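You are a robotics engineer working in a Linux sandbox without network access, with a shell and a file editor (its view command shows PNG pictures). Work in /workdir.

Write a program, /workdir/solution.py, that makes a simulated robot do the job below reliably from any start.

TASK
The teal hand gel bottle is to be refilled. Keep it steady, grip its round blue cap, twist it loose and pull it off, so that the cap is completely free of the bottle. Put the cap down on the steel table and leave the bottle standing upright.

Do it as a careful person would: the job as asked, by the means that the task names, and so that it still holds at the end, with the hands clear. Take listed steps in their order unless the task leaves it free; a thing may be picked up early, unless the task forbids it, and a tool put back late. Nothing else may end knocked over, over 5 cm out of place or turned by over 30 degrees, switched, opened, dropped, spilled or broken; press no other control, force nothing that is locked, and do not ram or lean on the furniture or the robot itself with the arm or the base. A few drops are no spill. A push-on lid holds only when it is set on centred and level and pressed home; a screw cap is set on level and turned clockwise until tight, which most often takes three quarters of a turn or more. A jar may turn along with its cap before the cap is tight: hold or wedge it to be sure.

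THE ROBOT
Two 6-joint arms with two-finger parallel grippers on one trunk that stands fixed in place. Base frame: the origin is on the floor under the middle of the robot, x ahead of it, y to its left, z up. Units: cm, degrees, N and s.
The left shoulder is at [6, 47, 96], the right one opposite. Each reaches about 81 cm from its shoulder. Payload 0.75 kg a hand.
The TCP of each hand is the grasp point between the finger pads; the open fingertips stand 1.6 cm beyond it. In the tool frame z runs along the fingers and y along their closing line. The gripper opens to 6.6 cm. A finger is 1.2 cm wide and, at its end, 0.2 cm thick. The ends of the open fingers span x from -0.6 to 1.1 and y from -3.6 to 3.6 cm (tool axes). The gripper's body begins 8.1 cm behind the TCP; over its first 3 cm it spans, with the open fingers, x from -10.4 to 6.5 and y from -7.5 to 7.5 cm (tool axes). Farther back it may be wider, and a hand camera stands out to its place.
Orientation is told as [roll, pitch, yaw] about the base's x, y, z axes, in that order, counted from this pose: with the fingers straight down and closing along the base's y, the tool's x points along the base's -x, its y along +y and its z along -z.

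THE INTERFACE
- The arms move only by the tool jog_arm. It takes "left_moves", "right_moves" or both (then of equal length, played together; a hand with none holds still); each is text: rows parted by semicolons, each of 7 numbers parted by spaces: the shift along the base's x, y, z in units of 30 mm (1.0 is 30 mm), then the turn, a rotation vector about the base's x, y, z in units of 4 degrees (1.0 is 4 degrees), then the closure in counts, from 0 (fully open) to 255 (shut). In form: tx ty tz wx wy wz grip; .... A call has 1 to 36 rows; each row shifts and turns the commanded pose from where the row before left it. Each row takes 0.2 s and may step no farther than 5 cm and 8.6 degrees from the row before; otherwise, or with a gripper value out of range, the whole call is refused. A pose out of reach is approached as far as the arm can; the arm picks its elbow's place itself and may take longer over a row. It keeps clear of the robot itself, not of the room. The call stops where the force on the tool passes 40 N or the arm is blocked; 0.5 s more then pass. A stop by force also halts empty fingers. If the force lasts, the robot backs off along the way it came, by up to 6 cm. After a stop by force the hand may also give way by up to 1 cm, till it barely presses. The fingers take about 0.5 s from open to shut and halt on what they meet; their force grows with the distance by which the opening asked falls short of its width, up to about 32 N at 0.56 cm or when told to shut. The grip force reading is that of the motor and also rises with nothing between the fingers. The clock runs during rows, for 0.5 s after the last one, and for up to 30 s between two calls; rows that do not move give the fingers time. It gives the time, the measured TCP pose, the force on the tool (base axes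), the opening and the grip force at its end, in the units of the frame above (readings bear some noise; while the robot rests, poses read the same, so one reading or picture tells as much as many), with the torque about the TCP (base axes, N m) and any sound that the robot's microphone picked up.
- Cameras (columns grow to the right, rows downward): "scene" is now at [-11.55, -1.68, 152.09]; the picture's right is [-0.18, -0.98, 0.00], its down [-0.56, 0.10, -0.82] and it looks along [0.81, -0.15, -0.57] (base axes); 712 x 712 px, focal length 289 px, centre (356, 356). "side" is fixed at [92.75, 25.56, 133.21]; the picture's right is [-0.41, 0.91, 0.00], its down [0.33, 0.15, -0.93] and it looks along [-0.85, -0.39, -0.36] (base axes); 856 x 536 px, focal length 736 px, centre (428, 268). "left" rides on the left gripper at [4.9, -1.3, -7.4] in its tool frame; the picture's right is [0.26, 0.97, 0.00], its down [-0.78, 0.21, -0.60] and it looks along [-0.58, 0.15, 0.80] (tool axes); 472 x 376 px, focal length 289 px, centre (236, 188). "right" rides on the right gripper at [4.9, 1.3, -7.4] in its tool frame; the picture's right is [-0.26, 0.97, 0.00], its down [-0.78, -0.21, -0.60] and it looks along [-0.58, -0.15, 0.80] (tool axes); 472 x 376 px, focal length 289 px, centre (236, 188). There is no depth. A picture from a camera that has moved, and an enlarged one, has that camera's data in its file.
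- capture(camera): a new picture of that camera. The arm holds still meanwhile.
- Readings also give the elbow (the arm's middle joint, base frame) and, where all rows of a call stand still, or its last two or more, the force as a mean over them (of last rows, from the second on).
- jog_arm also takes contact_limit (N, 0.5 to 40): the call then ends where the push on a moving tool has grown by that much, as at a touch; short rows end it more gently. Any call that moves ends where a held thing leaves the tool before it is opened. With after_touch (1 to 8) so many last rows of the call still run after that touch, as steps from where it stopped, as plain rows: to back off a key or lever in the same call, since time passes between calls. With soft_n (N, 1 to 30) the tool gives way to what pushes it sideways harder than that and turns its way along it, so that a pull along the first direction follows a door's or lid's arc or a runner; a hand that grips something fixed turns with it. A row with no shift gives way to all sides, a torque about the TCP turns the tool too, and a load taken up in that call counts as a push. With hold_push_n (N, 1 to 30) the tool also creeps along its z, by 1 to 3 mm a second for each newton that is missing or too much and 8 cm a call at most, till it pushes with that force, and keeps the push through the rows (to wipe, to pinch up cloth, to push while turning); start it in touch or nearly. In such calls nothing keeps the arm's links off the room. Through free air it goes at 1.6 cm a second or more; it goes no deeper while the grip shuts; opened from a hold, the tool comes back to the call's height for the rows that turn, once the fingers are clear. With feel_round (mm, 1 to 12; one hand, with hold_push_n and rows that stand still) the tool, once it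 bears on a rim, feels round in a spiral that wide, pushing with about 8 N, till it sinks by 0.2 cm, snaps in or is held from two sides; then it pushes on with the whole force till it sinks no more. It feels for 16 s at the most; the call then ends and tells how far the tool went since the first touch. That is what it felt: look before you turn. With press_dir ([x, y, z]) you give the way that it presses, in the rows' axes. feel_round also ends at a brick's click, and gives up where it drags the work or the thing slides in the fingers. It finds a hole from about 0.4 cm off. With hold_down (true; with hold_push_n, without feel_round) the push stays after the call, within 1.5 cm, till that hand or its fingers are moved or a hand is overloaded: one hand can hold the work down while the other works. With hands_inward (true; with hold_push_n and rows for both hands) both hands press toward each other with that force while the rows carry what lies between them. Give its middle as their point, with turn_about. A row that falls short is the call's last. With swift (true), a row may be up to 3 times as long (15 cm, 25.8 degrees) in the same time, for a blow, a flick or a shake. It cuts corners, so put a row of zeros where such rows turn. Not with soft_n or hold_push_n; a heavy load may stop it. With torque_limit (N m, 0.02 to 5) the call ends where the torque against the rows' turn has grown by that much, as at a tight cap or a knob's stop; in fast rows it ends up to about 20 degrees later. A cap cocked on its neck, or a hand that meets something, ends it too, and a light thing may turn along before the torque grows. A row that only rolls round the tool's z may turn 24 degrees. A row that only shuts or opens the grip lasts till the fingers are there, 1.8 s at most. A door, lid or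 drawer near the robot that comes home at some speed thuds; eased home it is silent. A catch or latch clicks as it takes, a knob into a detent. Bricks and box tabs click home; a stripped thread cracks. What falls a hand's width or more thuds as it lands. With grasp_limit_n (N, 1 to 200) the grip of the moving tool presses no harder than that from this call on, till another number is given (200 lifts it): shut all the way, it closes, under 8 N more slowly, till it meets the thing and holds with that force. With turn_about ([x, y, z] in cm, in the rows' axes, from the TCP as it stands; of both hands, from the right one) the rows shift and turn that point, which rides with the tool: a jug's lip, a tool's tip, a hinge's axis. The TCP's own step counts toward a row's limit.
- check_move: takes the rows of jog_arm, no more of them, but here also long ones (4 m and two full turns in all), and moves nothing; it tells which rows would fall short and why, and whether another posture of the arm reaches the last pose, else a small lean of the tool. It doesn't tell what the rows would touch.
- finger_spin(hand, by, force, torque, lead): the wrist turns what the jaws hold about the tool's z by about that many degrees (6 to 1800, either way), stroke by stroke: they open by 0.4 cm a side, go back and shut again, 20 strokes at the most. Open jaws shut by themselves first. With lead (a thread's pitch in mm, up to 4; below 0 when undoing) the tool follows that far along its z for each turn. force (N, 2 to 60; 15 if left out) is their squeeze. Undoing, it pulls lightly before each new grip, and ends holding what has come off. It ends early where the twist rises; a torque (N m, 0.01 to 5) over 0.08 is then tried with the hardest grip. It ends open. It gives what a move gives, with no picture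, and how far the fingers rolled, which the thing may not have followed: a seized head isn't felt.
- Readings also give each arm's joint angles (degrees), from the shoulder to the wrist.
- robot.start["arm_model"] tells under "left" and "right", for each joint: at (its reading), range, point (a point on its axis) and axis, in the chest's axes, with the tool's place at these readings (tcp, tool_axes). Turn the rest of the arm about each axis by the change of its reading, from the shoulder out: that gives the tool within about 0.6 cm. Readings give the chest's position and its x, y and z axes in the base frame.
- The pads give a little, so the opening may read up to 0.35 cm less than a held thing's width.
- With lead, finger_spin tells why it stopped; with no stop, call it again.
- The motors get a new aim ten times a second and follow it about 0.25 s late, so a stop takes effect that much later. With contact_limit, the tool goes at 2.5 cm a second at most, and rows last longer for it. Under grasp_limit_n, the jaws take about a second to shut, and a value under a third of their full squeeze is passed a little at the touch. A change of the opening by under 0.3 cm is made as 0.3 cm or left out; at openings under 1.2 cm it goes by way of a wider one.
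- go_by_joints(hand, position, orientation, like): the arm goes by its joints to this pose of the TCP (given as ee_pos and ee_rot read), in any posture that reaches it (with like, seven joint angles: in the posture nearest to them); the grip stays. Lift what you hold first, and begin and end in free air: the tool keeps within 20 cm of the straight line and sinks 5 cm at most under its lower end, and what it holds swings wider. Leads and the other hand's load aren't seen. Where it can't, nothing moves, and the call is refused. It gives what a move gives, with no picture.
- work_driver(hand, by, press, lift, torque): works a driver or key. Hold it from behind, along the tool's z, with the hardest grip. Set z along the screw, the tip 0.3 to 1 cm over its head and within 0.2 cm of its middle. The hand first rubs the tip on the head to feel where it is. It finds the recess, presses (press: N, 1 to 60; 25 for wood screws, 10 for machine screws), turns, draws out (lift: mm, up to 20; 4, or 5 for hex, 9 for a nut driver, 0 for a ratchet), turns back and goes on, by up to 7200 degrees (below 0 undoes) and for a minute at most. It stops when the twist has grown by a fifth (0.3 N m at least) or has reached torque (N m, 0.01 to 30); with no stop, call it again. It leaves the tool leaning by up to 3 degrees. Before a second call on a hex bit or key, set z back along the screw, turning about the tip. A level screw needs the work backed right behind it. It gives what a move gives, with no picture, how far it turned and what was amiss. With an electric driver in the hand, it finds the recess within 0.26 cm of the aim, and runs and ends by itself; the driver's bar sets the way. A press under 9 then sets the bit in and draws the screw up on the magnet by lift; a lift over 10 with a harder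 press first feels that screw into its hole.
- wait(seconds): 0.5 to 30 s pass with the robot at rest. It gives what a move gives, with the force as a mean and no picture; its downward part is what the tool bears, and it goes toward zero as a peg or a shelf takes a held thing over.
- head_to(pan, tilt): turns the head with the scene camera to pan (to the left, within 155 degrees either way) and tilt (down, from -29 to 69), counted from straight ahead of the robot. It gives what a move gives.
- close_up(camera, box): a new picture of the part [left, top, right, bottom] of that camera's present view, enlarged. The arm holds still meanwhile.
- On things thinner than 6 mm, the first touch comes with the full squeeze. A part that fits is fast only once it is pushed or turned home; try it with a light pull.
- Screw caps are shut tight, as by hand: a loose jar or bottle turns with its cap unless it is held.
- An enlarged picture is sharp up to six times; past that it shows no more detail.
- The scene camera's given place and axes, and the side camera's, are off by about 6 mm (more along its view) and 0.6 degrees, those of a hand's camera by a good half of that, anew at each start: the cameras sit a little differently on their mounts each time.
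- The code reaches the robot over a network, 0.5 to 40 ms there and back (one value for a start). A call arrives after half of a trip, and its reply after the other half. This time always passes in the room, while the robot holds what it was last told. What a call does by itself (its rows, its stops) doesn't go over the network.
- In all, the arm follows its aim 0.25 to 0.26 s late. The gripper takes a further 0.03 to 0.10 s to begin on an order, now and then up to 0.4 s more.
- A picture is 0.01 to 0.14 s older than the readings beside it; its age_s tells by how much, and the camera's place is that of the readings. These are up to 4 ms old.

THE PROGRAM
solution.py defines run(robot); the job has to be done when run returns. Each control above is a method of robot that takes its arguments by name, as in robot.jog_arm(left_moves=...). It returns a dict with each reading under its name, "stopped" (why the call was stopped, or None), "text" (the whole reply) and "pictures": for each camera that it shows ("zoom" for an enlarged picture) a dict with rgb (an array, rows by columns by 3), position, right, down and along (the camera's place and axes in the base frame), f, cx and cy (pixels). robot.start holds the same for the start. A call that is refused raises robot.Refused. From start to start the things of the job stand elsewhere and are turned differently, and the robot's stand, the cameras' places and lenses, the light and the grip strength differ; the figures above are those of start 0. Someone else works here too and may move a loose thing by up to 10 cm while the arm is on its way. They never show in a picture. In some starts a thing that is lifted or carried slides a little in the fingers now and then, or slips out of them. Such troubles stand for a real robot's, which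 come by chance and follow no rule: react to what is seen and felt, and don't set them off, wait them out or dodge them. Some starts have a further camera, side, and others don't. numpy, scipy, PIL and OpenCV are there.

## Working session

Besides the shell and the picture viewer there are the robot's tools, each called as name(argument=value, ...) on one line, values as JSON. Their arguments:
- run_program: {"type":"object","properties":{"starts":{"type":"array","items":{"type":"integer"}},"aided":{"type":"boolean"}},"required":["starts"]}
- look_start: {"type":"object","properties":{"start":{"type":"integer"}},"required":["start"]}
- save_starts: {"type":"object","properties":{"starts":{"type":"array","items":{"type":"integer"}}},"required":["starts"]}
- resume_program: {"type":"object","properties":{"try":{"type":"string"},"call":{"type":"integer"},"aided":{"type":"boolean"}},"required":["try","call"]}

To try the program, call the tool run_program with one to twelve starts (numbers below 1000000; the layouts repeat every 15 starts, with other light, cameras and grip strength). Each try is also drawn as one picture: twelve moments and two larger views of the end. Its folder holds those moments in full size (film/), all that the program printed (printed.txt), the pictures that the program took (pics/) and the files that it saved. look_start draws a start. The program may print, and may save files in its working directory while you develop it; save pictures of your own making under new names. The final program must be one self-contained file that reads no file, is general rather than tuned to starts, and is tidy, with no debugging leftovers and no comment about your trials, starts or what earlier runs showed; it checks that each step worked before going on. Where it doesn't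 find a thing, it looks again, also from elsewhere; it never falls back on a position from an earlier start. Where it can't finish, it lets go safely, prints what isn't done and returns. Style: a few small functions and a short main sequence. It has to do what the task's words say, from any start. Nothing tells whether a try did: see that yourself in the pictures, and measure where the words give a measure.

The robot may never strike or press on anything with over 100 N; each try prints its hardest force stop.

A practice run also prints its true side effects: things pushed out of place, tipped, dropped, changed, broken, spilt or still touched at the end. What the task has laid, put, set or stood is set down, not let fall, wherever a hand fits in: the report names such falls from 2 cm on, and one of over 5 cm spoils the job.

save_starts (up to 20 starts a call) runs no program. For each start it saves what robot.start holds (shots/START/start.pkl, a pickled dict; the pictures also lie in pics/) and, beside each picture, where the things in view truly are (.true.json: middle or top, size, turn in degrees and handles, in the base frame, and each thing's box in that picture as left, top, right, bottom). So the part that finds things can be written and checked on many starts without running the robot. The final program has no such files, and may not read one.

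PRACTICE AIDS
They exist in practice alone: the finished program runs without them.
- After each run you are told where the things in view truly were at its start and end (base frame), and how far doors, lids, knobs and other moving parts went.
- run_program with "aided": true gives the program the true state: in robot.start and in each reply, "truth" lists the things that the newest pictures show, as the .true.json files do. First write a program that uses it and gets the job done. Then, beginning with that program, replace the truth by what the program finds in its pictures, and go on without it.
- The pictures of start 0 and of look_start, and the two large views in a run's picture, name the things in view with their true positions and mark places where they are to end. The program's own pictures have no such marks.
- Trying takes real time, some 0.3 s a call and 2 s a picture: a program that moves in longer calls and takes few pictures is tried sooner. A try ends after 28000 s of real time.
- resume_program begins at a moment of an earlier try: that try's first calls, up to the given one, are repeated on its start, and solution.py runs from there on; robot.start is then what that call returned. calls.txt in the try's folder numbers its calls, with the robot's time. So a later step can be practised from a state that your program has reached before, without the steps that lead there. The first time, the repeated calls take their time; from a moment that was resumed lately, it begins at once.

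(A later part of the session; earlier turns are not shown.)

View /tmp/m0.png

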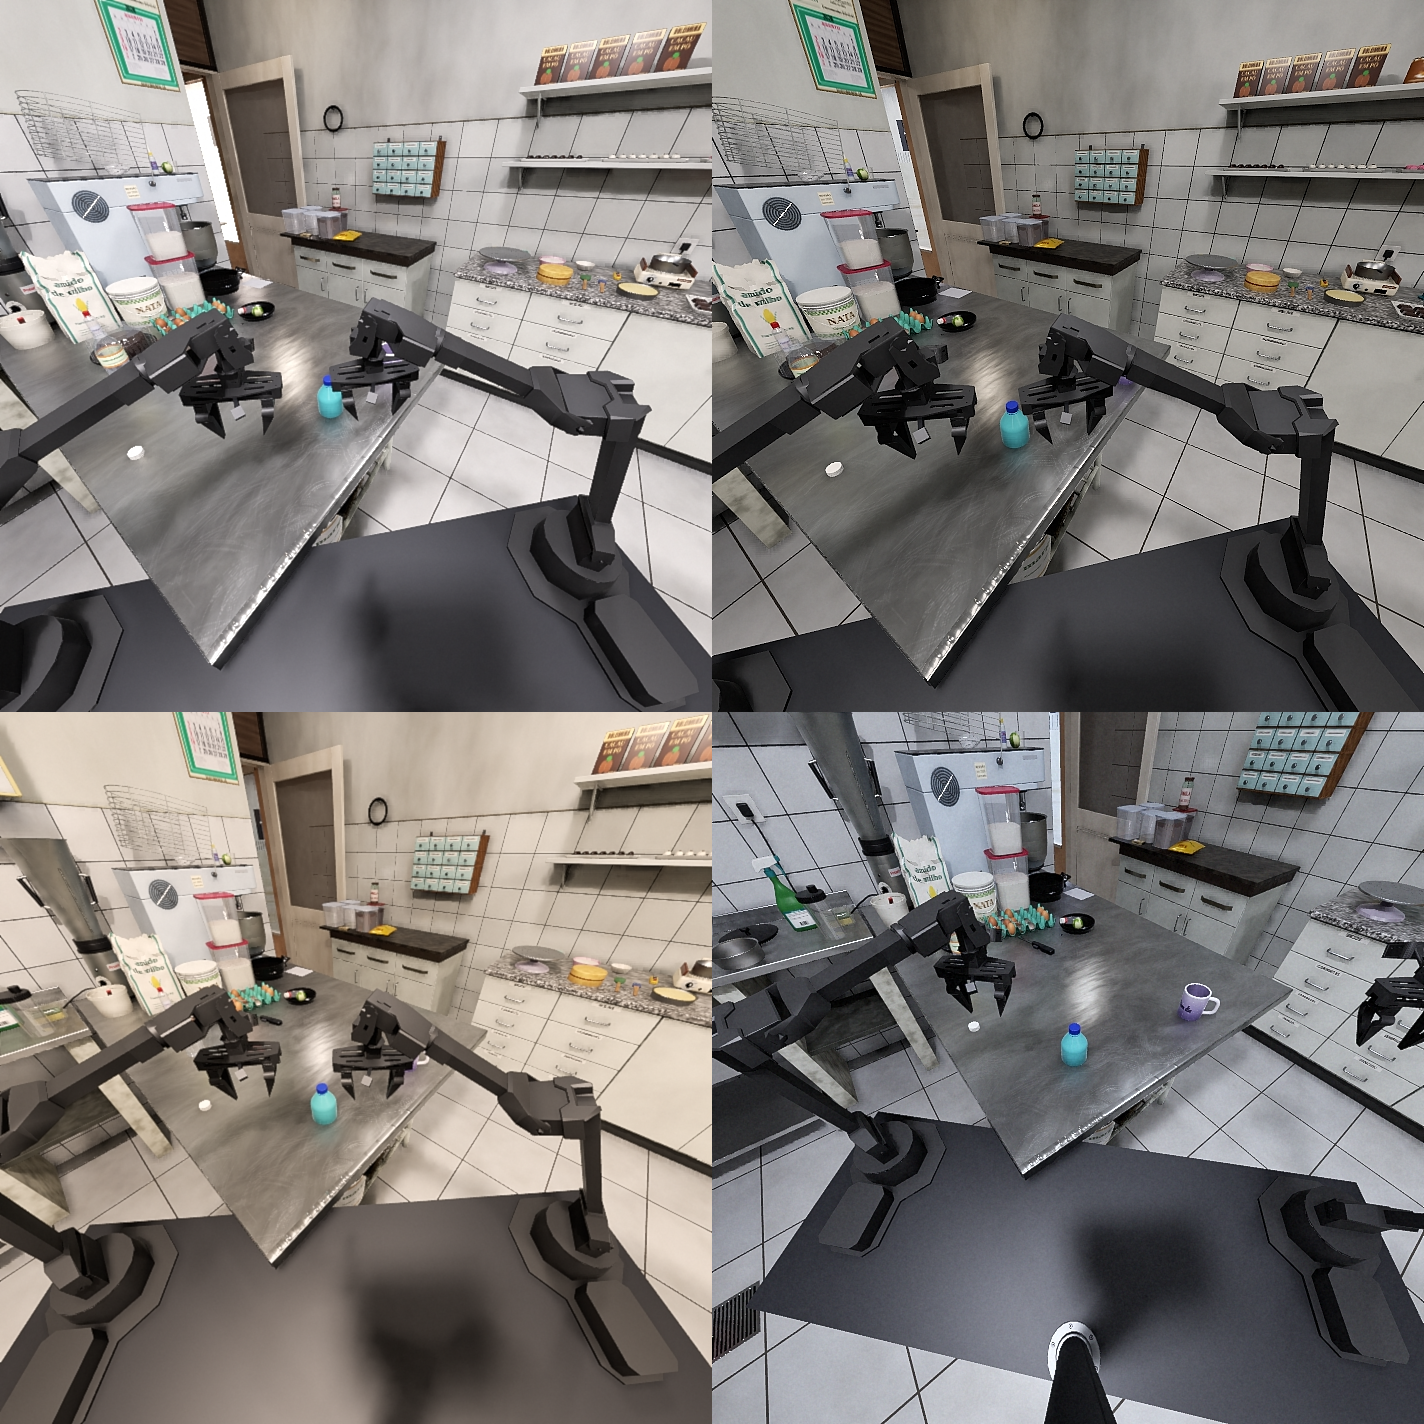

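View /tmp/m1.png

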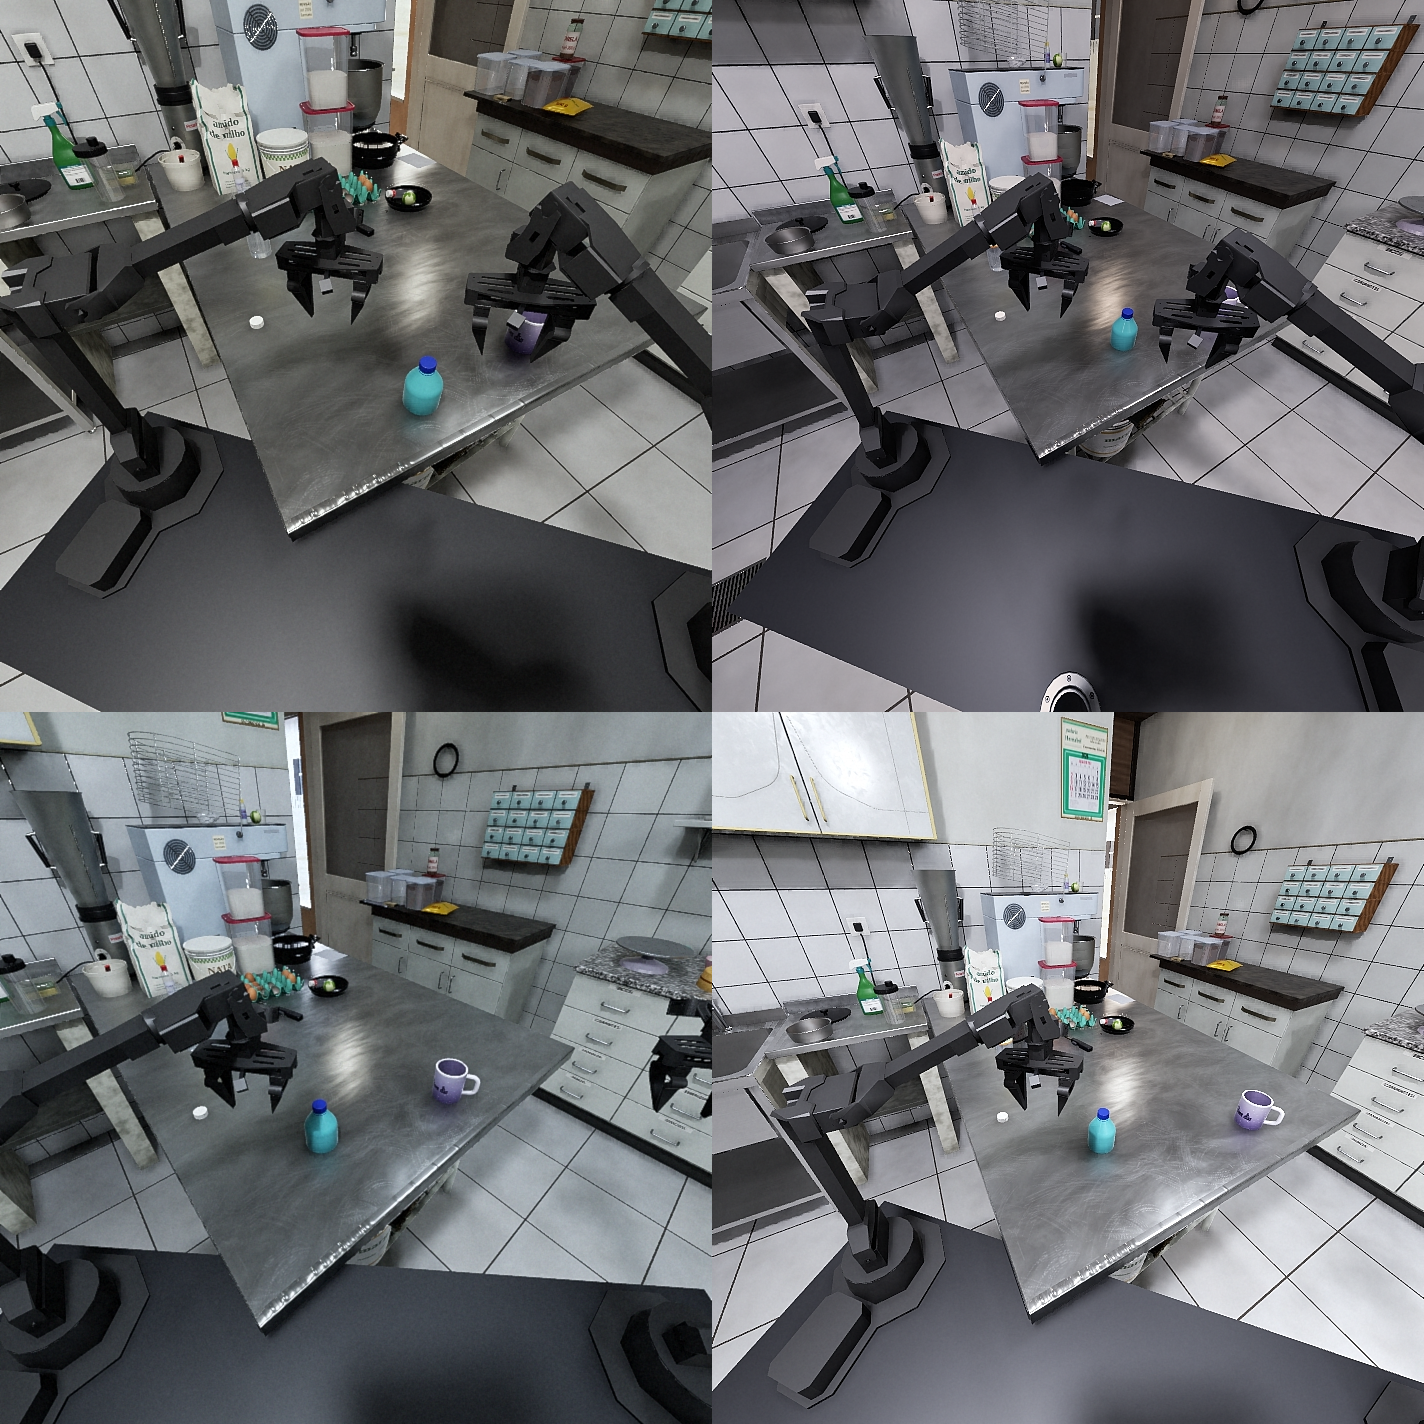

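View /tmp/m2.png

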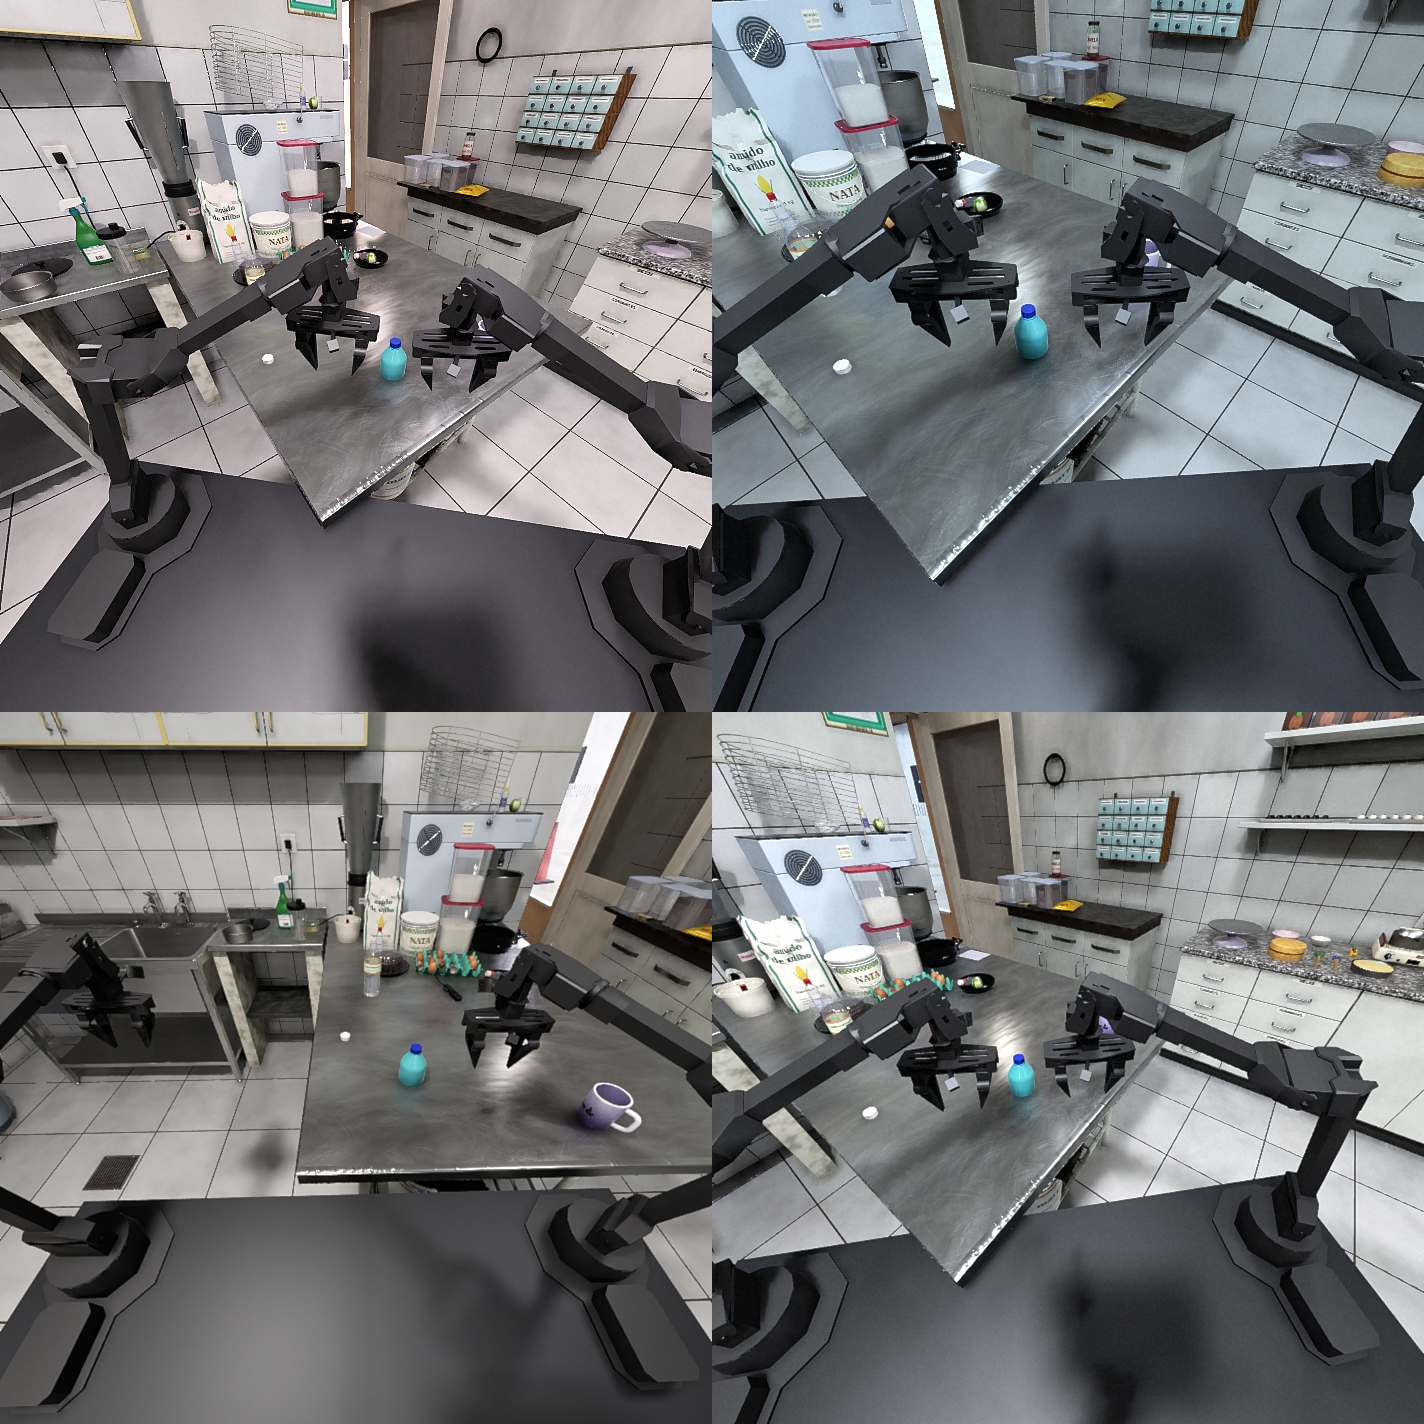

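View /tmp/m3.png

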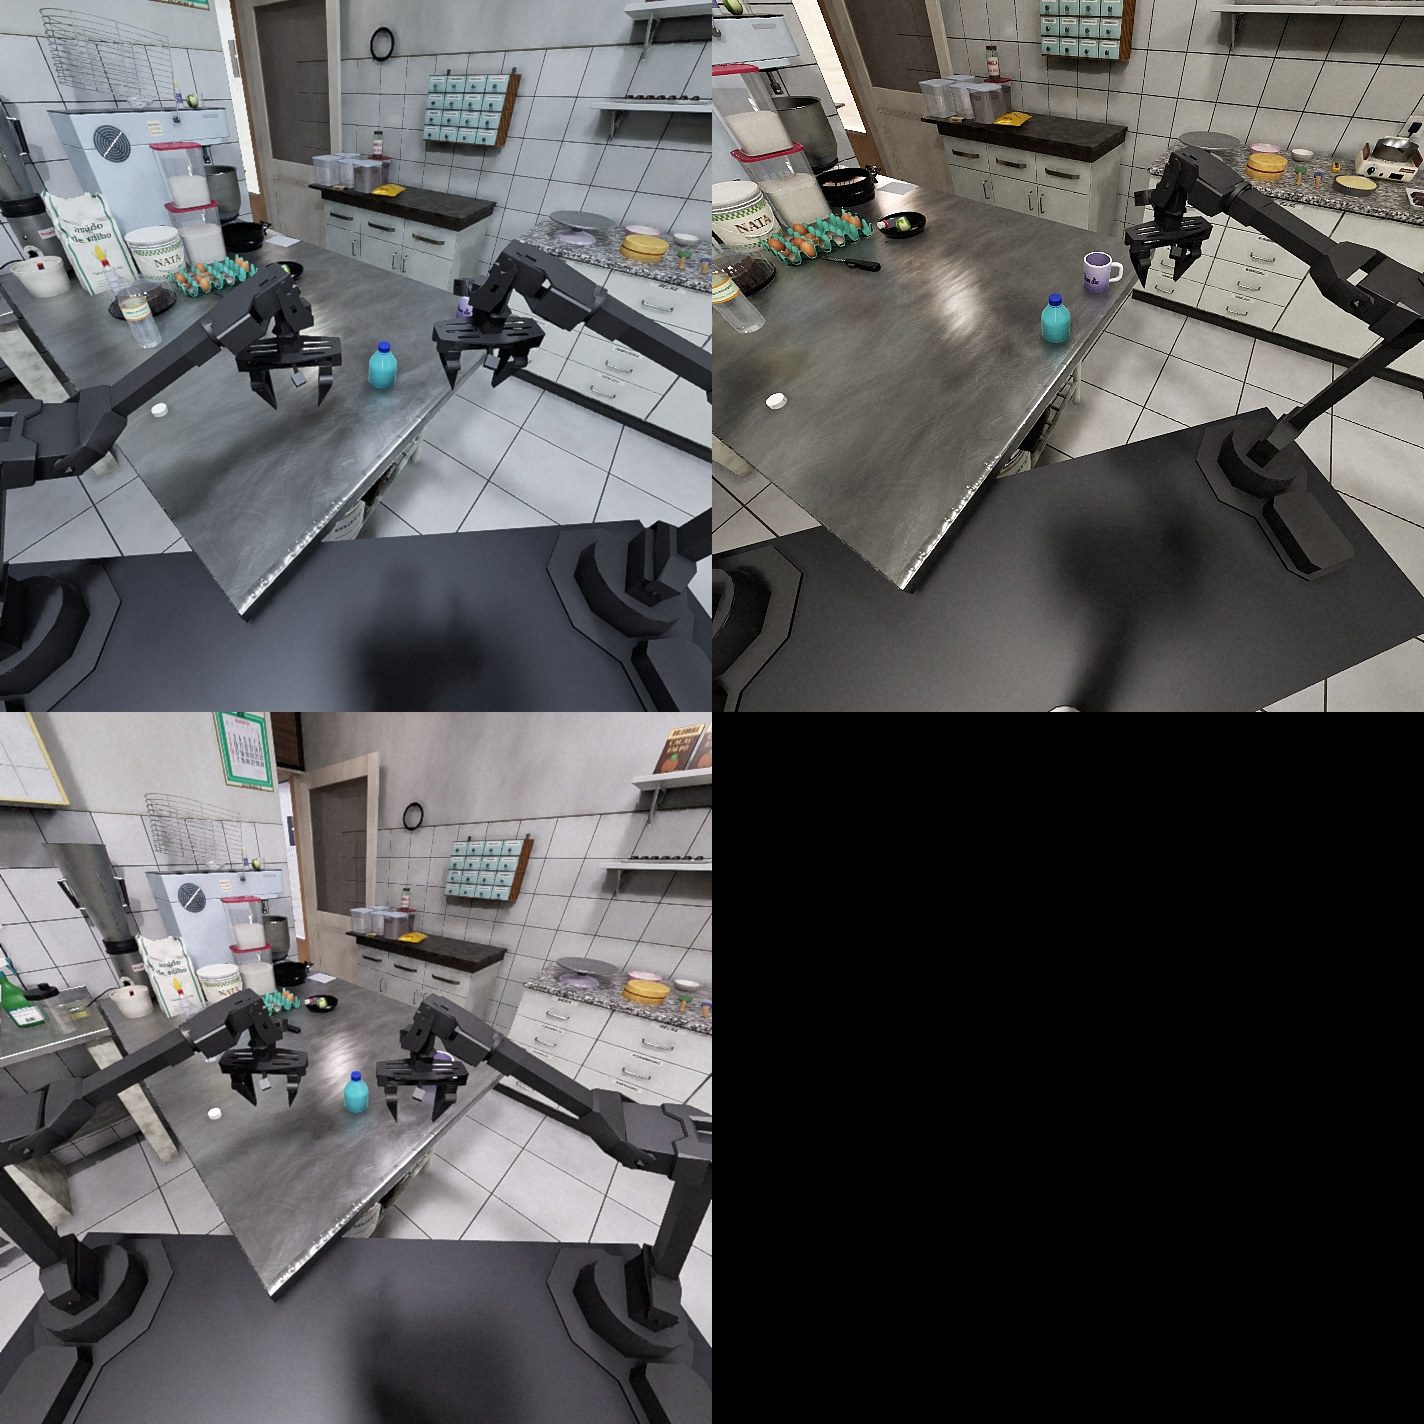

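```bash
cd /workdir; python3 - <<'E'
import pickle, numpy as np, json, cv2
out=[]
for i in range(15):
    s=pickle.load(open(f'shots/{i}/start.pkl','rb'))
    t=json.load(open(f'shots/{i}/pics/000_side.true.json'))
    b=[th for th in t['things'] if th['name']=='hand gel bottle'][0]
    if 'box' not in b: continue
    x0,y0,x1,y1=b['box']; cx,cy=(x0+x1)//2,(y0+y1)//2-10
    im=cv2.copyMakeBorder(s['pictures']['side']['rgb'],200,200,200,200,0)
    c=im[cy+200-110:cy+200+110,cx+200-75:cx+200+75]
    out.append(cv2.resize(c,None,fx=2,fy=2,interpolation=cv2.INTER_CUBIC))
while len(out)<15: out.append(np.zeros_like(out[0]))
m=np.vstack([np.hstack(out[k:k+5]) for k in (0,5,10)])
cv2.imwrite('/tmp/a.png',m[...,::-1])
E
```

```text
(no output)
```

View /tmp/a.png

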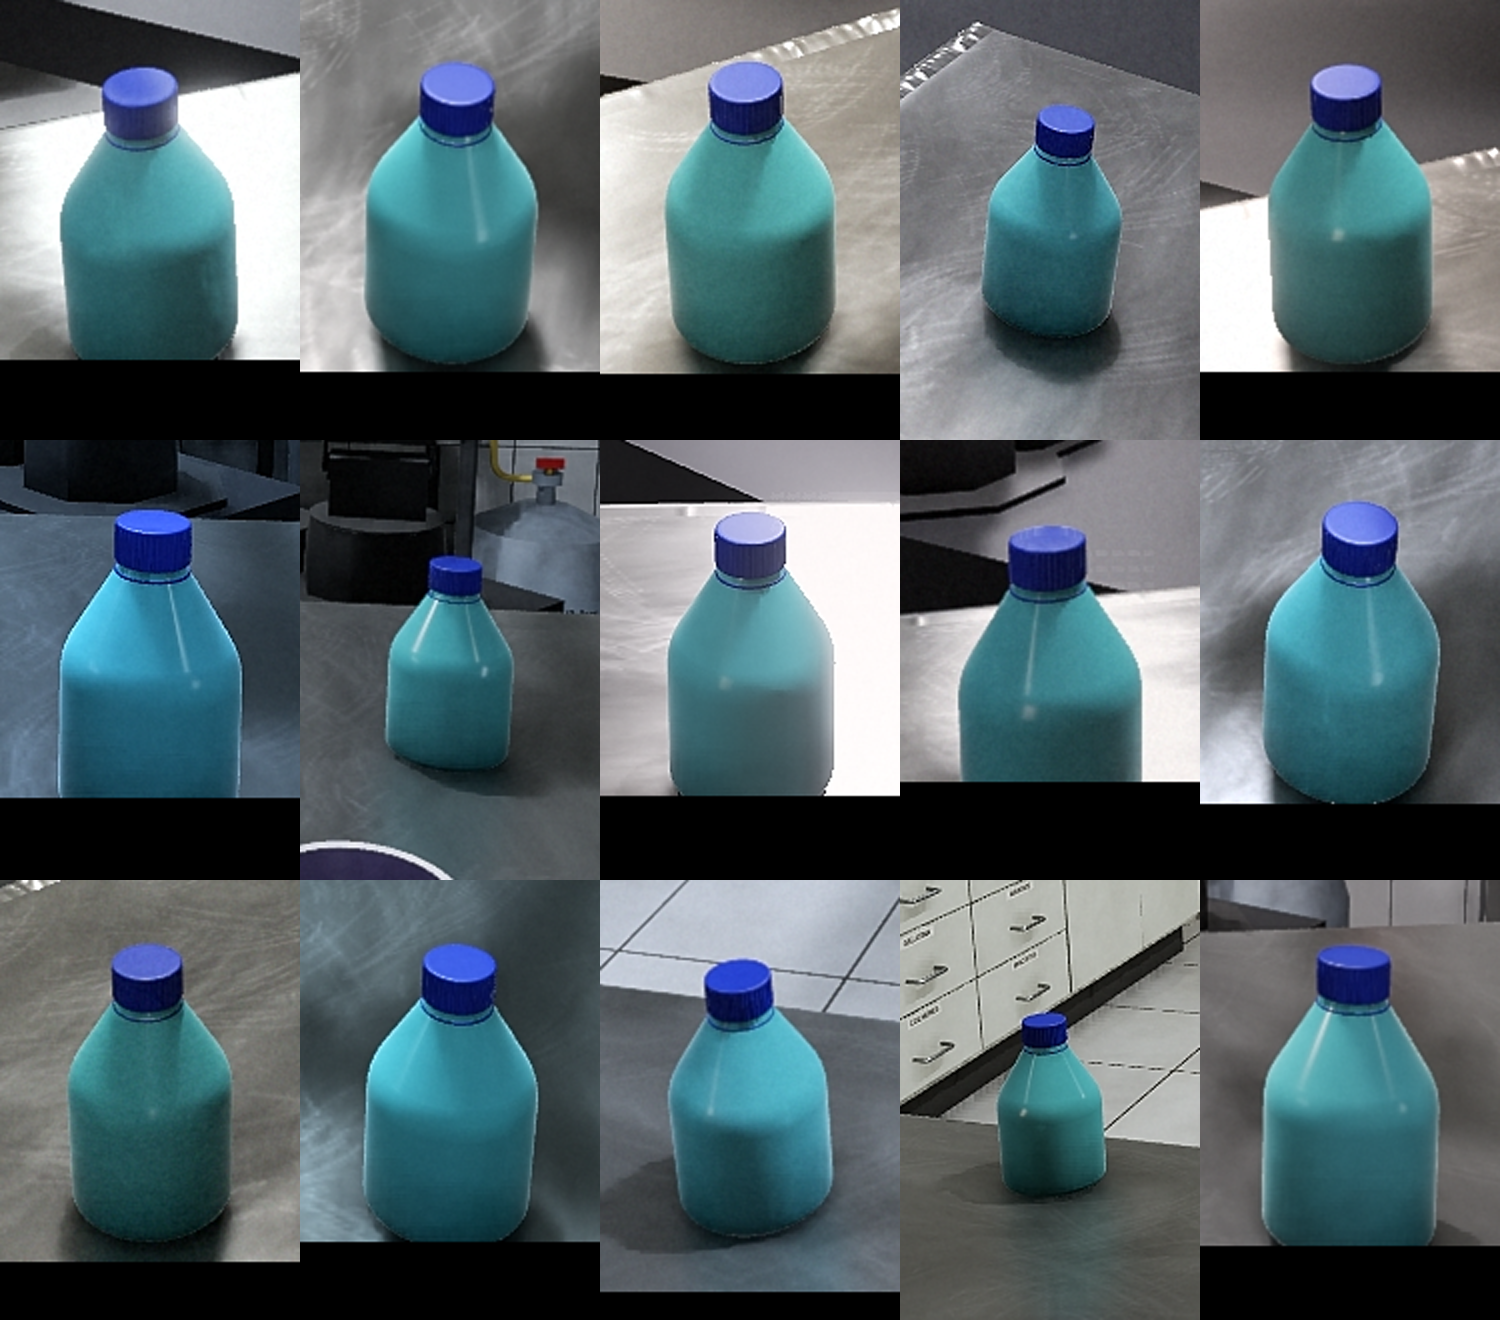

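```bash
mkdir -p /workdir/dev; cd /workdir; cat > dev/lib.py <<'E'
import numpy as np, pickle, cv2
from scipy.spatial.transform import Rotation as Rot
np.set_printoptions(precision=2, suppress=True, linewidth=200)
R0=np.diag([-1.,1,-1])
def pose(r,h):
    return np.array(r[h+'_ee_pos'],float), Rot.from_euler('xyz',r[h+'_ee_rot'],degrees=True).as_matrix()@R0
def ori(yaw,tilt,roll=0):
    # tilt from straight down toward heading yaw; roll about tool z
    return Rot.from_euler('yz',[-tilt,yaw],degrees=True).as_matrix()@R0@Rot.from_euler('z',roll,degrees=True).as_matrix()
def eul(R): return Rot.from_matrix(R@R0).as_euler('xyz',degrees=True)
def rows(dp,dw,g,n):
    return ';'.join([' '.join('%.4f'%v for v in (*(np.array(dp)/3/n),*(np.array(dw)/4/n)))+' %d'%g]*n)
def show(r,h,tag=''):
    print(tag,'t',r['time'],h,r[h+'_ee_pos'],r[h+'_ee_rot'],'F',r[h+'_contact_force'],'T',r[h+'_torque'],'w',r[h+'_gripper_width'],'g',r[h+'_grasp_force'],'q',r[h+'_joint angles'],'stop',r['stopped'])
def truth(r,name):
    for t in r.get('truth',[]) if isinstance(r.get('truth'),list) else r.get('truth',{}).get('things',[]):
        if t['name']==name: return t
E
cat > dev/e1.py <<'E'
def run(robot):
    r=robot.start
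    print(r.keys()); print(r['truth'])
    show(r,'right')
    for i in range(3):
        r=robot.jog_arm(right_moves='0 0 0 0 0 0 0'); show(r,'right','zero')
    print(r['text']); print(r.keys(), r['pictures'].keys())
    for d in ([3,0,0],[3,0,0],[-3,0,0],[-3,0,0],[0,0,3],[0,0,-3],[0,0,0.3],[0,0,0.3],[0,0,0.3],[0,0,-0.3],[0,0,-0.3],[0,0,-0.3],[0,.3,0],[0,.3,0],[0,.3,0],[0,-.3,0],[0,-.3,0],[0,-.3,0]):
        r=robot.jog_arm(right_moves=rows(d,[0,0,0],0,2)); show(r,'right',d)
    r=robot.close_up(camera='side',box=[340,200,540,420]); print(r['text'])
    p=np.array([39.8,9,98.2]); az=np.degrees(np.arctan2(9+47,39.8-6))
    R=ori(az,85)
    r=robot.go_by_joints(hand='right',position=list(p-R[:,2]*12+[0,0,6]),orientation=list(eul(R))); show(r,'right','gbj'); print(r['text']); print(p-R[:,2]*12+[0,0,6],eul(R))
    for c in ('scene','side','right'): r=robot.capture(camera=c)
    print(r['text'])
    print(robot.check_move(right_moves='0 0 -2 0 0 0 0; 0 0 -2 0 0 0 0;10 0 0 0 0 0 0'))
E
cat dev/lib.py dev/e1.py > solution.py
```

```text
(no output)
```

run_program(starts=[3], aided=true)

```text
start 3: the program ran to its end; ended at 23 s after 27 calls; force stops 0; side effects: none; picture: runs/002_start3/film.png
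truly, at the start (base frame, cm): hand gel bottle middle [39.8, 9.0, 95.8], turned -107.0 degrees; lid middle [39.8, 9.0, 101.1], turned -107.0 degrees; water bottle cap middle [47.4, 42.0, 90.7], turned -45.0 degrees
truly, at the end (base frame, cm): hand gel bottle middle [39.8, 9.0, 95.8], turned -107.0 degrees; lid middle [39.8, 9.0, 101.1], turned -107.0 degrees; water bottle cap middle [47.4, 42.0, 90.7], turned -45.0 degrees; purple mug middle [64.4, -27.4, 94.6], turned -107.0 degrees
ht [30.4, -46.51, 115.59] [0.1, 1.4, -0.2] F [11.6, -0.5, 9.1] T [-0.04, 0.21, 0.03] w 6.61 g 0.1 q [1.1, -18.2, 0.0, 90.4, 0.1, 109.3, 1.2] stop None
[0, 0.3, 0] t 16.3 right [30.36, -46.19, 115.57] [0.0, 1.4, -0.2] F [9.1, -0.1, 6.0] T [-0.02, 0.22, 0.06] w 6.61 g 0.1 q [1.8, -18.2, 0.0, 90.4, 0.1, 109.2, 2.0] stop None
[0, -0.3, 0] t 17.3 right [30.35, -46.41, 115.57] [0.1, 1.4, -0.3] F [9.9, 1.0, 6.5] T [-0.05, 0.19, -0.07] w 6.61 g 0.0 q [1.3, -18.2, 0.0, 90.4, 0.1, 109.2, 1.6] stop None
[0, -0.3, 0] t 18.2 right [30.35, -46.66, 115.56] [0.1, 1.4, -0.3] F [9.5, 1.2, 6.0] T [-0.02, 0.18, -0.08] w 6.61 g 0.0 q [0.7, -18.2, 0.0, 90.4, 0.1, 109.2, 1.0] stop None
[0, -0.3, 0] t 19.1 right [30.32, -46.97, 115.55] [0.1, 1.4, -0.3] F [9.0, 2.6, 6.0] T [-0.02, 0.17, -0.03] w 6.61 g 0.0 q [0.0, -18.2, 0.0, 90.5, 0.1, 109.2, 0.3] stop None
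2.44 times; it has an f, cx and cy of its own
gbj t 22.7 right [33.76, -1.27, 105.09] [-0.4, -84.4, 59.1] F [1.4, 2.8, 6.2] T [-0.34, 0.26, -0.07] w 6.61 g 0.0 q [58.8, 7.1, 0.0, 119.7, 0.1, -31.2, -0.2] stop None
time: 22.7
left_ee_pos: [31.74, 27.34, 112.4]
left_ee_rot: [0.4, 0.3, 0.0]
left_contact_force: [-2.9, 2.2, -1.3]
left_torque: [-0.07, -0.05, 0.01]
left_gripper_width: 6.61
left_grasp_force: 0.0
left_joint angles: [37.4, -5.3, 0.0, 83.8, -0.1, 102.0, 37.4]
left_elbow: [8.51, 45.1, 126.41]
right_ee_pos: [33.76, -1.27, 105.09]
right_ee_rot: [-0.4, -84.4, 59.1]
right_contact_force: [1.4, 2.8, 6.2]
right_torque: [-0.34, 0.26, -0.07]
right_gripper_width: 6.61
right_grasp_force: 0.0
right_joint angles: [58.8, 7.1, 0.0, 119.7, 0.1, -31.2, -0.2]
right_elbow: [10.99, -38.81, 125.0]
chest position: [0.0, -0.01, 95.98]
chest axes: [[1.0, 0.0, 0.0], [0.0, 1.0, 0.0], [0.0, 0.0, 1.0]]
head pan, tilt: [9.1, 50.3]
[ 33.62  -1.23 105.25] [  0.   -85.    58.89]
taken
{'stopped': None, 'text': 'every row is in reach', 'every row is in reach': '', 'truth': [{'name': 'hand gel bottle', 'centre': [39.8, 9.0, 95.8], 'size': [7.1, 7.1, 11.6], 'yaw': -107.0, 'tilt': 0, 'foot_top_z': [90.0, 101.6]}, {'name': 'lid', 'centre': [39.8, 9.0, 101.1], 'size': [3.0, 3.0, 1.6], 'yaw': -107.0, 'tilt': 0, 'foot_top_z': [100.3, 101.9]}, {'name': 'water bottle cap', 'centre': [47.4, 42.0, 90.7], 'size': [3.2, 3.2, 1.4], 'yaw': -45.0, 'tilt': 0, 'foot_top_z': [90.0, 91.4]}, {'name': 'purple mug', 'centre': [64.4, -27.4, 94.6], 'size': [11.5, 7.6, 9.1], 'yaw': -107.0, 'tilt': 0, 'foot_top_z': [90.0, 99.1], 'handles': [[63.0, -32.3, 95.2]]}], 'pictures': {}}
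```

```bash
cd /workdir/runs/002_start3; ls . pics film; grep -E "^(zero|\[|dict|right|gbj| t)" printed.txt | cut -c1-200 | head -40; tail -5 calls.txt | cut -c1-200
```

```text
.:
calls.txt
film
film.png
pics
printed.txt
solution.py

film:
00_0s.png
01_5s.png
02_5s.png
03_11s.png
04_11s.png
05_16s.png
06_16s.png
07_23s.png
08_23s.png
09_23s.png
10_23s.png
11_23s.png

pics:
000_left.json
000_left.png
000_right.json
000_right.png
000_scene.json
000_scene.png
000_side.json
000_side.png
025_zoom.json
025_zoom.png
028_scene.json
028_scene.png
029_side.json
029_side.png
030_right.json
030_right.png
dict_keys(['stopped', 'text', 'time', 'left_ee_pos', 'left_ee_rot', 'left_contact_force', 'left_torque', 'left_gripper_width', 'left_grasp_force', 'left_joint angles', 'left_elbow', 'right_ee_pos', 'r
[{'name': 'hand gel bottle', 'centre': [39.8, 9.0, 95.8], 'size': [7.1, 7.1, 11.6], 'yaw': -107.0, 'tilt': 0, 'foot_top_z': [90.0, 101.6]}, {'name': 'lid', 'centre': [39.8, 9.0, 101.1], 'size': [3.0, 
 t 0.0 right [30.09, -47.0, 115.82] [0.1, 0.4, -0.2] F [0.8, -0.6, 1.1] T [0.04, 0.04, 0.01] w 6.61 g 0.1 q [-0.1, -19.2, 0.0, 90.8, 0.1, 108.9, 0.2] stop None
zero t 0.8 right [30.09, -47.01, 115.82] [0.1, 0.4, -0.2] F [-1.9, 1.0, -0.7] T [-0.04, -0.24, 0.02] w 6.61 g 0.1 q [-0.1, -19.2, 0.0, 90.8, 0.1, 108.9, 0.2] stop None
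zero t 1.5 right [30.09, -47.01, 115.82] [0.1, 0.4, -0.2] F [-0.9, 1.2, -0.6] T [-0.08, -0.26, -0.05] w 6.61 g 0.0 q [-0.1, -19.2, 0.0, 90.8, 0.1, 108.9, 0.2] stop None
zero t 2.2 right [30.09, -47.01, 115.82] [0.1, 0.4, -0.3] F [-0.6, 0.1, -1.1] T [-0.04, -0.23, -0.01] w 6.61 g 0.0 q [-0.1, -19.2, 0.0, 90.8, 0.1, 108.9, 0.2] stop None
right_ee_pos: [30.09, -47.01, 115.82]
right_ee_rot: [0.1, 0.4, -0.3]
right_contact_force: [-0.6, 0.1, -1.1]
right_mean force: [-0.88, 0.65, -1.48]
right_torque: [-0.04, -0.23, -0.01]
right_gripper_width: 6.61
right_grasp_force: 0.0
right_joint angles: [-0.1, -19.2, 0.0, 90.8, 0.1, 108.9, 0.2]
right_elbow: [1.7, -47.01, 126.3]
right joints allow a turn about the tool's z of: [170.0, -170.0]
dict_keys(['stopped', 'text', 'time', 'left_ee_pos', 'left_ee_rot', 'left_contact_force', 'left_mean force', 'left_torque', 'left_gripper_width', 'left_grasp_force', 'left_joint angles', 'left_elbow',
[3, 0, 0] t 3.2 right [32.72, -47.03, 115.73] [0.1, 0.8, -0.3] F [-11.8, -0.8, -10.9] T [-0.05, 0.25, -0.03] w 6.61 g 0.1 q [-0.1, -14.1, 0.0, 86.3, 0.1, 108.6, 0.2] stop None
[3, 0, 0] t 4.1 right [35.65, -47.03, 115.67] [0.1, 0.8, -0.3] F [-12.2, 1.3, -12.0] T [-0.04, 0.22, -0.05] w 6.61 g 0.1 q [-0.1, -8.7, 0.0, 81.1, 0.1, 108.5, 0.1] stop None
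[-3, 0, 0] t 5.1 right [33.6, -47.01, 115.38] [0.1, 1.5, -0.3] F [14.1, 1.0, 11.8] T [-0.09, 0.37, -0.01] w 6.61 g 0.0 q [-0.1, -12.3, 0.0, 85.3, 0.1, 108.6, 0.1] stop None
[-3, 0, 0] t 6.0 right [30.69, -47.01, 115.51] [0.1, 1.1, -0.3] F [12.1, 0.0, 10.0] T [-0.04, -0.23, -0.03] w 6.61 g 0.1 q [-0.1, -17.9, 0.0, 90.2, 0.1, 108.8, 0.2] stop None
[0, 0, 3] t 6.9 right [29.89, -47.05, 118.65] [0.1, 0.4, -0.3] F [-10.6, 0.9, -13.4] T [-0.03, -0.35, -0.02] w 6.61 g 0.1 q [-0.1, -17.5, 0.0, 83.5, 0.1, 114.5, 0.1] stop None
[0, 0, -3] t 7.9 right [30.48, -47.12, 115.65] [0.1, 1.5, -0.3] F [12.7, 0.3, 12.0] T [-0.05, 0.36, -0.05] w 6.61 g 0.0 q [-0.4, -17.9, 0.0, 90.0, 0.1, 109.4, -0.1] stop None
[0, 0, 0.3] t 8.8 right [30.37, -47.09, 115.58] [0.1, 1.6, -0.3] F [1.1, 0.1, -8.1] T [-0.06, -0.38, 0.0] w 6.61 g 0.2 q [-0.4, -18.0, 0.0, 90.2, 0.1, 109.5, -0.1] stop None
[0, 0, 0.3] t 9.8 right [30.27, -47.05, 115.86] [0.1, 1.6, -0.2] F [-2.5, -1.2, -11.4] T [-0.01, -0.4, 0.06] w 6.61 g 0.0 q [-0.2, -18.0, 0.0, 89.7, 0.1, 110.0, 0.0] stop None
[0, 0, 0.3] t 10.7 right [30.22, -47.04, 116.14] [0.1, 1.5, -0.2] F [-2.3, -0.3, -10.1] T [-0.06, -0.43, 0.0] w 6.61 g 0.0 q [-0.2, -18.1, 0.0, 89.1, 0.1, 110.5, 0.0] stop None
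[0, 0, -0.3] t 11.6 right [30.23, -47.03, 116.25] [0.1, 1.3, -0.2] F [7.0, -2.3, 6.8] T [-0.04, 0.44, 0.02] w 6.61 g 0.1 q [-0.2, -18.1, 0.0, 88.9, 0.1, 110.5, 0.0] stop None
[0, 0, -0.3] t 12.6 right [30.32, -47.05, 115.96] [0.1, 1.3, -0.2] F [11.9, -0.6, 11.2] T [-0.01, 0.37, 0.02] w 6.61 g 0.0 q [-0.2, -18.1, 0.0, 89.5, 0.1, 109.9, 0.0] stop None
[0, 0, -0.3] t 13.5 right [30.42, -47.05, 115.63] [0.1, 1.3, -0.2] F [12.5, -1.8, 11.8] T [-0.06, 0.41, 0.02] w 6.61 g 0.1 q [-0.2, -18.1, 0.0, 90.2, 0.1, 109.3, 0.0] stop None
[0, 0.3, 0] t 14.4 right [30.4, -46.78, 115.58] [0.1, 1.4, -0.2] F [12.0, -1.4, 8.1] T [-0.08, 0.17, 0.03] w 6.61 g 0.1 q [0.4, -18.1, 0.0, 90.3, 0.1, 109.3, 0.6] stop None
[0, 0.3, 0] t 15.4 right [30.4, -46.51, 115.59] [0.1, 1.4, -0.2] F [11.6, -0.5, 9.1] T [-0.04, 0.21, 0.03] w 6.61 g 0.1 q [1.1, -18.2, 0.0, 90.4, 0.1, 109.3, 1.2] stop None
[0, 0.3, 0] t 16.3 right [30.36, -46.19, 115.57] [0.0, 1.4, -0.2] F [9.1, -0.1, 6.0] T [-0.02, 0.22, 0.06] w 6.61 g 0.1 q [1.8, -18.2, 0.0, 90.4, 0.1, 109.2, 2.0] stop None
[0, -0.3, 0] t 17.3 right [30.35, -46.41, 115.57] [0.1, 1.4, -0.3] F [9.9, 1.0, 6.5] T [-0.05, 0.19, -0.07] w 6.61 g 0.0 q [1.3, -18.2, 0.0, 90.4, 0.1, 109.2, 1.6] stop None
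[0, -0.3, 0] t 18.2 right [30.35, -46.66, 115.56] [0.1, 1.4, -0.3] F [9.5, 1.2, 6.0] T [-0.02, 0.18, -0.08] w 6.61 g 0.0 q [0.7, -18.2, 0.0, 90.4, 0.1, 109.2, 1.0] stop None
[0, -0.3, 0] t 19.1 right [30.32, -46.97, 115.55] [0.1, 1.4, -0.3] F [9.0, 2.6, 6.0] T [-0.02, 0.17, -0.03] w 6.61 g 0.0 q [0.0, -18.2, 0.0, 90.5, 0.1, 109.2, 0.3] stop None
gbj t 22.7 right [33.76, -1.27, 105.09] [-0.4, -84.4, 59.1] F [1.4, 2.8, 6.2] T [-0.34, 0.26, -0.07] w 6.61 g 0.0 q [58.8, 7.1, 0.0, 119.7, 0.1, -31.2, -0.2] stop None
right_ee_pos: [33.76, -1.27, 105.09]
right_ee_rot: [-0.4, -84.4, 59.1]
right_contact_force: [1.4, 2.8, 6.2]
right_torque: [-0.34, 0.26, -0.07]
23 22.7 s go_by_joints
24 22.7 s capture
25 22.7 s capture
26 22.8 s capture
27 22.8 s check_move
```

```bash
cd /workdir/runs/002_start3; python3 - <<'E'
import cv2, numpy as np
a=cv2.imread('pics/029_side.png'); z=cv2.imread('pics/025_zoom.png'); r=cv2.imread('pics/030_right.png'); s=cv2.imread('pics/028_scene.png')
print(z.shape)
top=np.hstack([a,cv2.resize(z,(int(z.shape[1]*536/z.shape[0]),536))])
bot=np.hstack([cv2.resize(r,(673,536)),cv2.resize(s[200:468,300:636],(672,536))])
w=min(top.shape[1],bot.shape[1])
cv2.imwrite('/tmp/a.png',np.vstack([top[:,:w],bot[:,:w]]))
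E
```

```text
(536, 856, 3)
```

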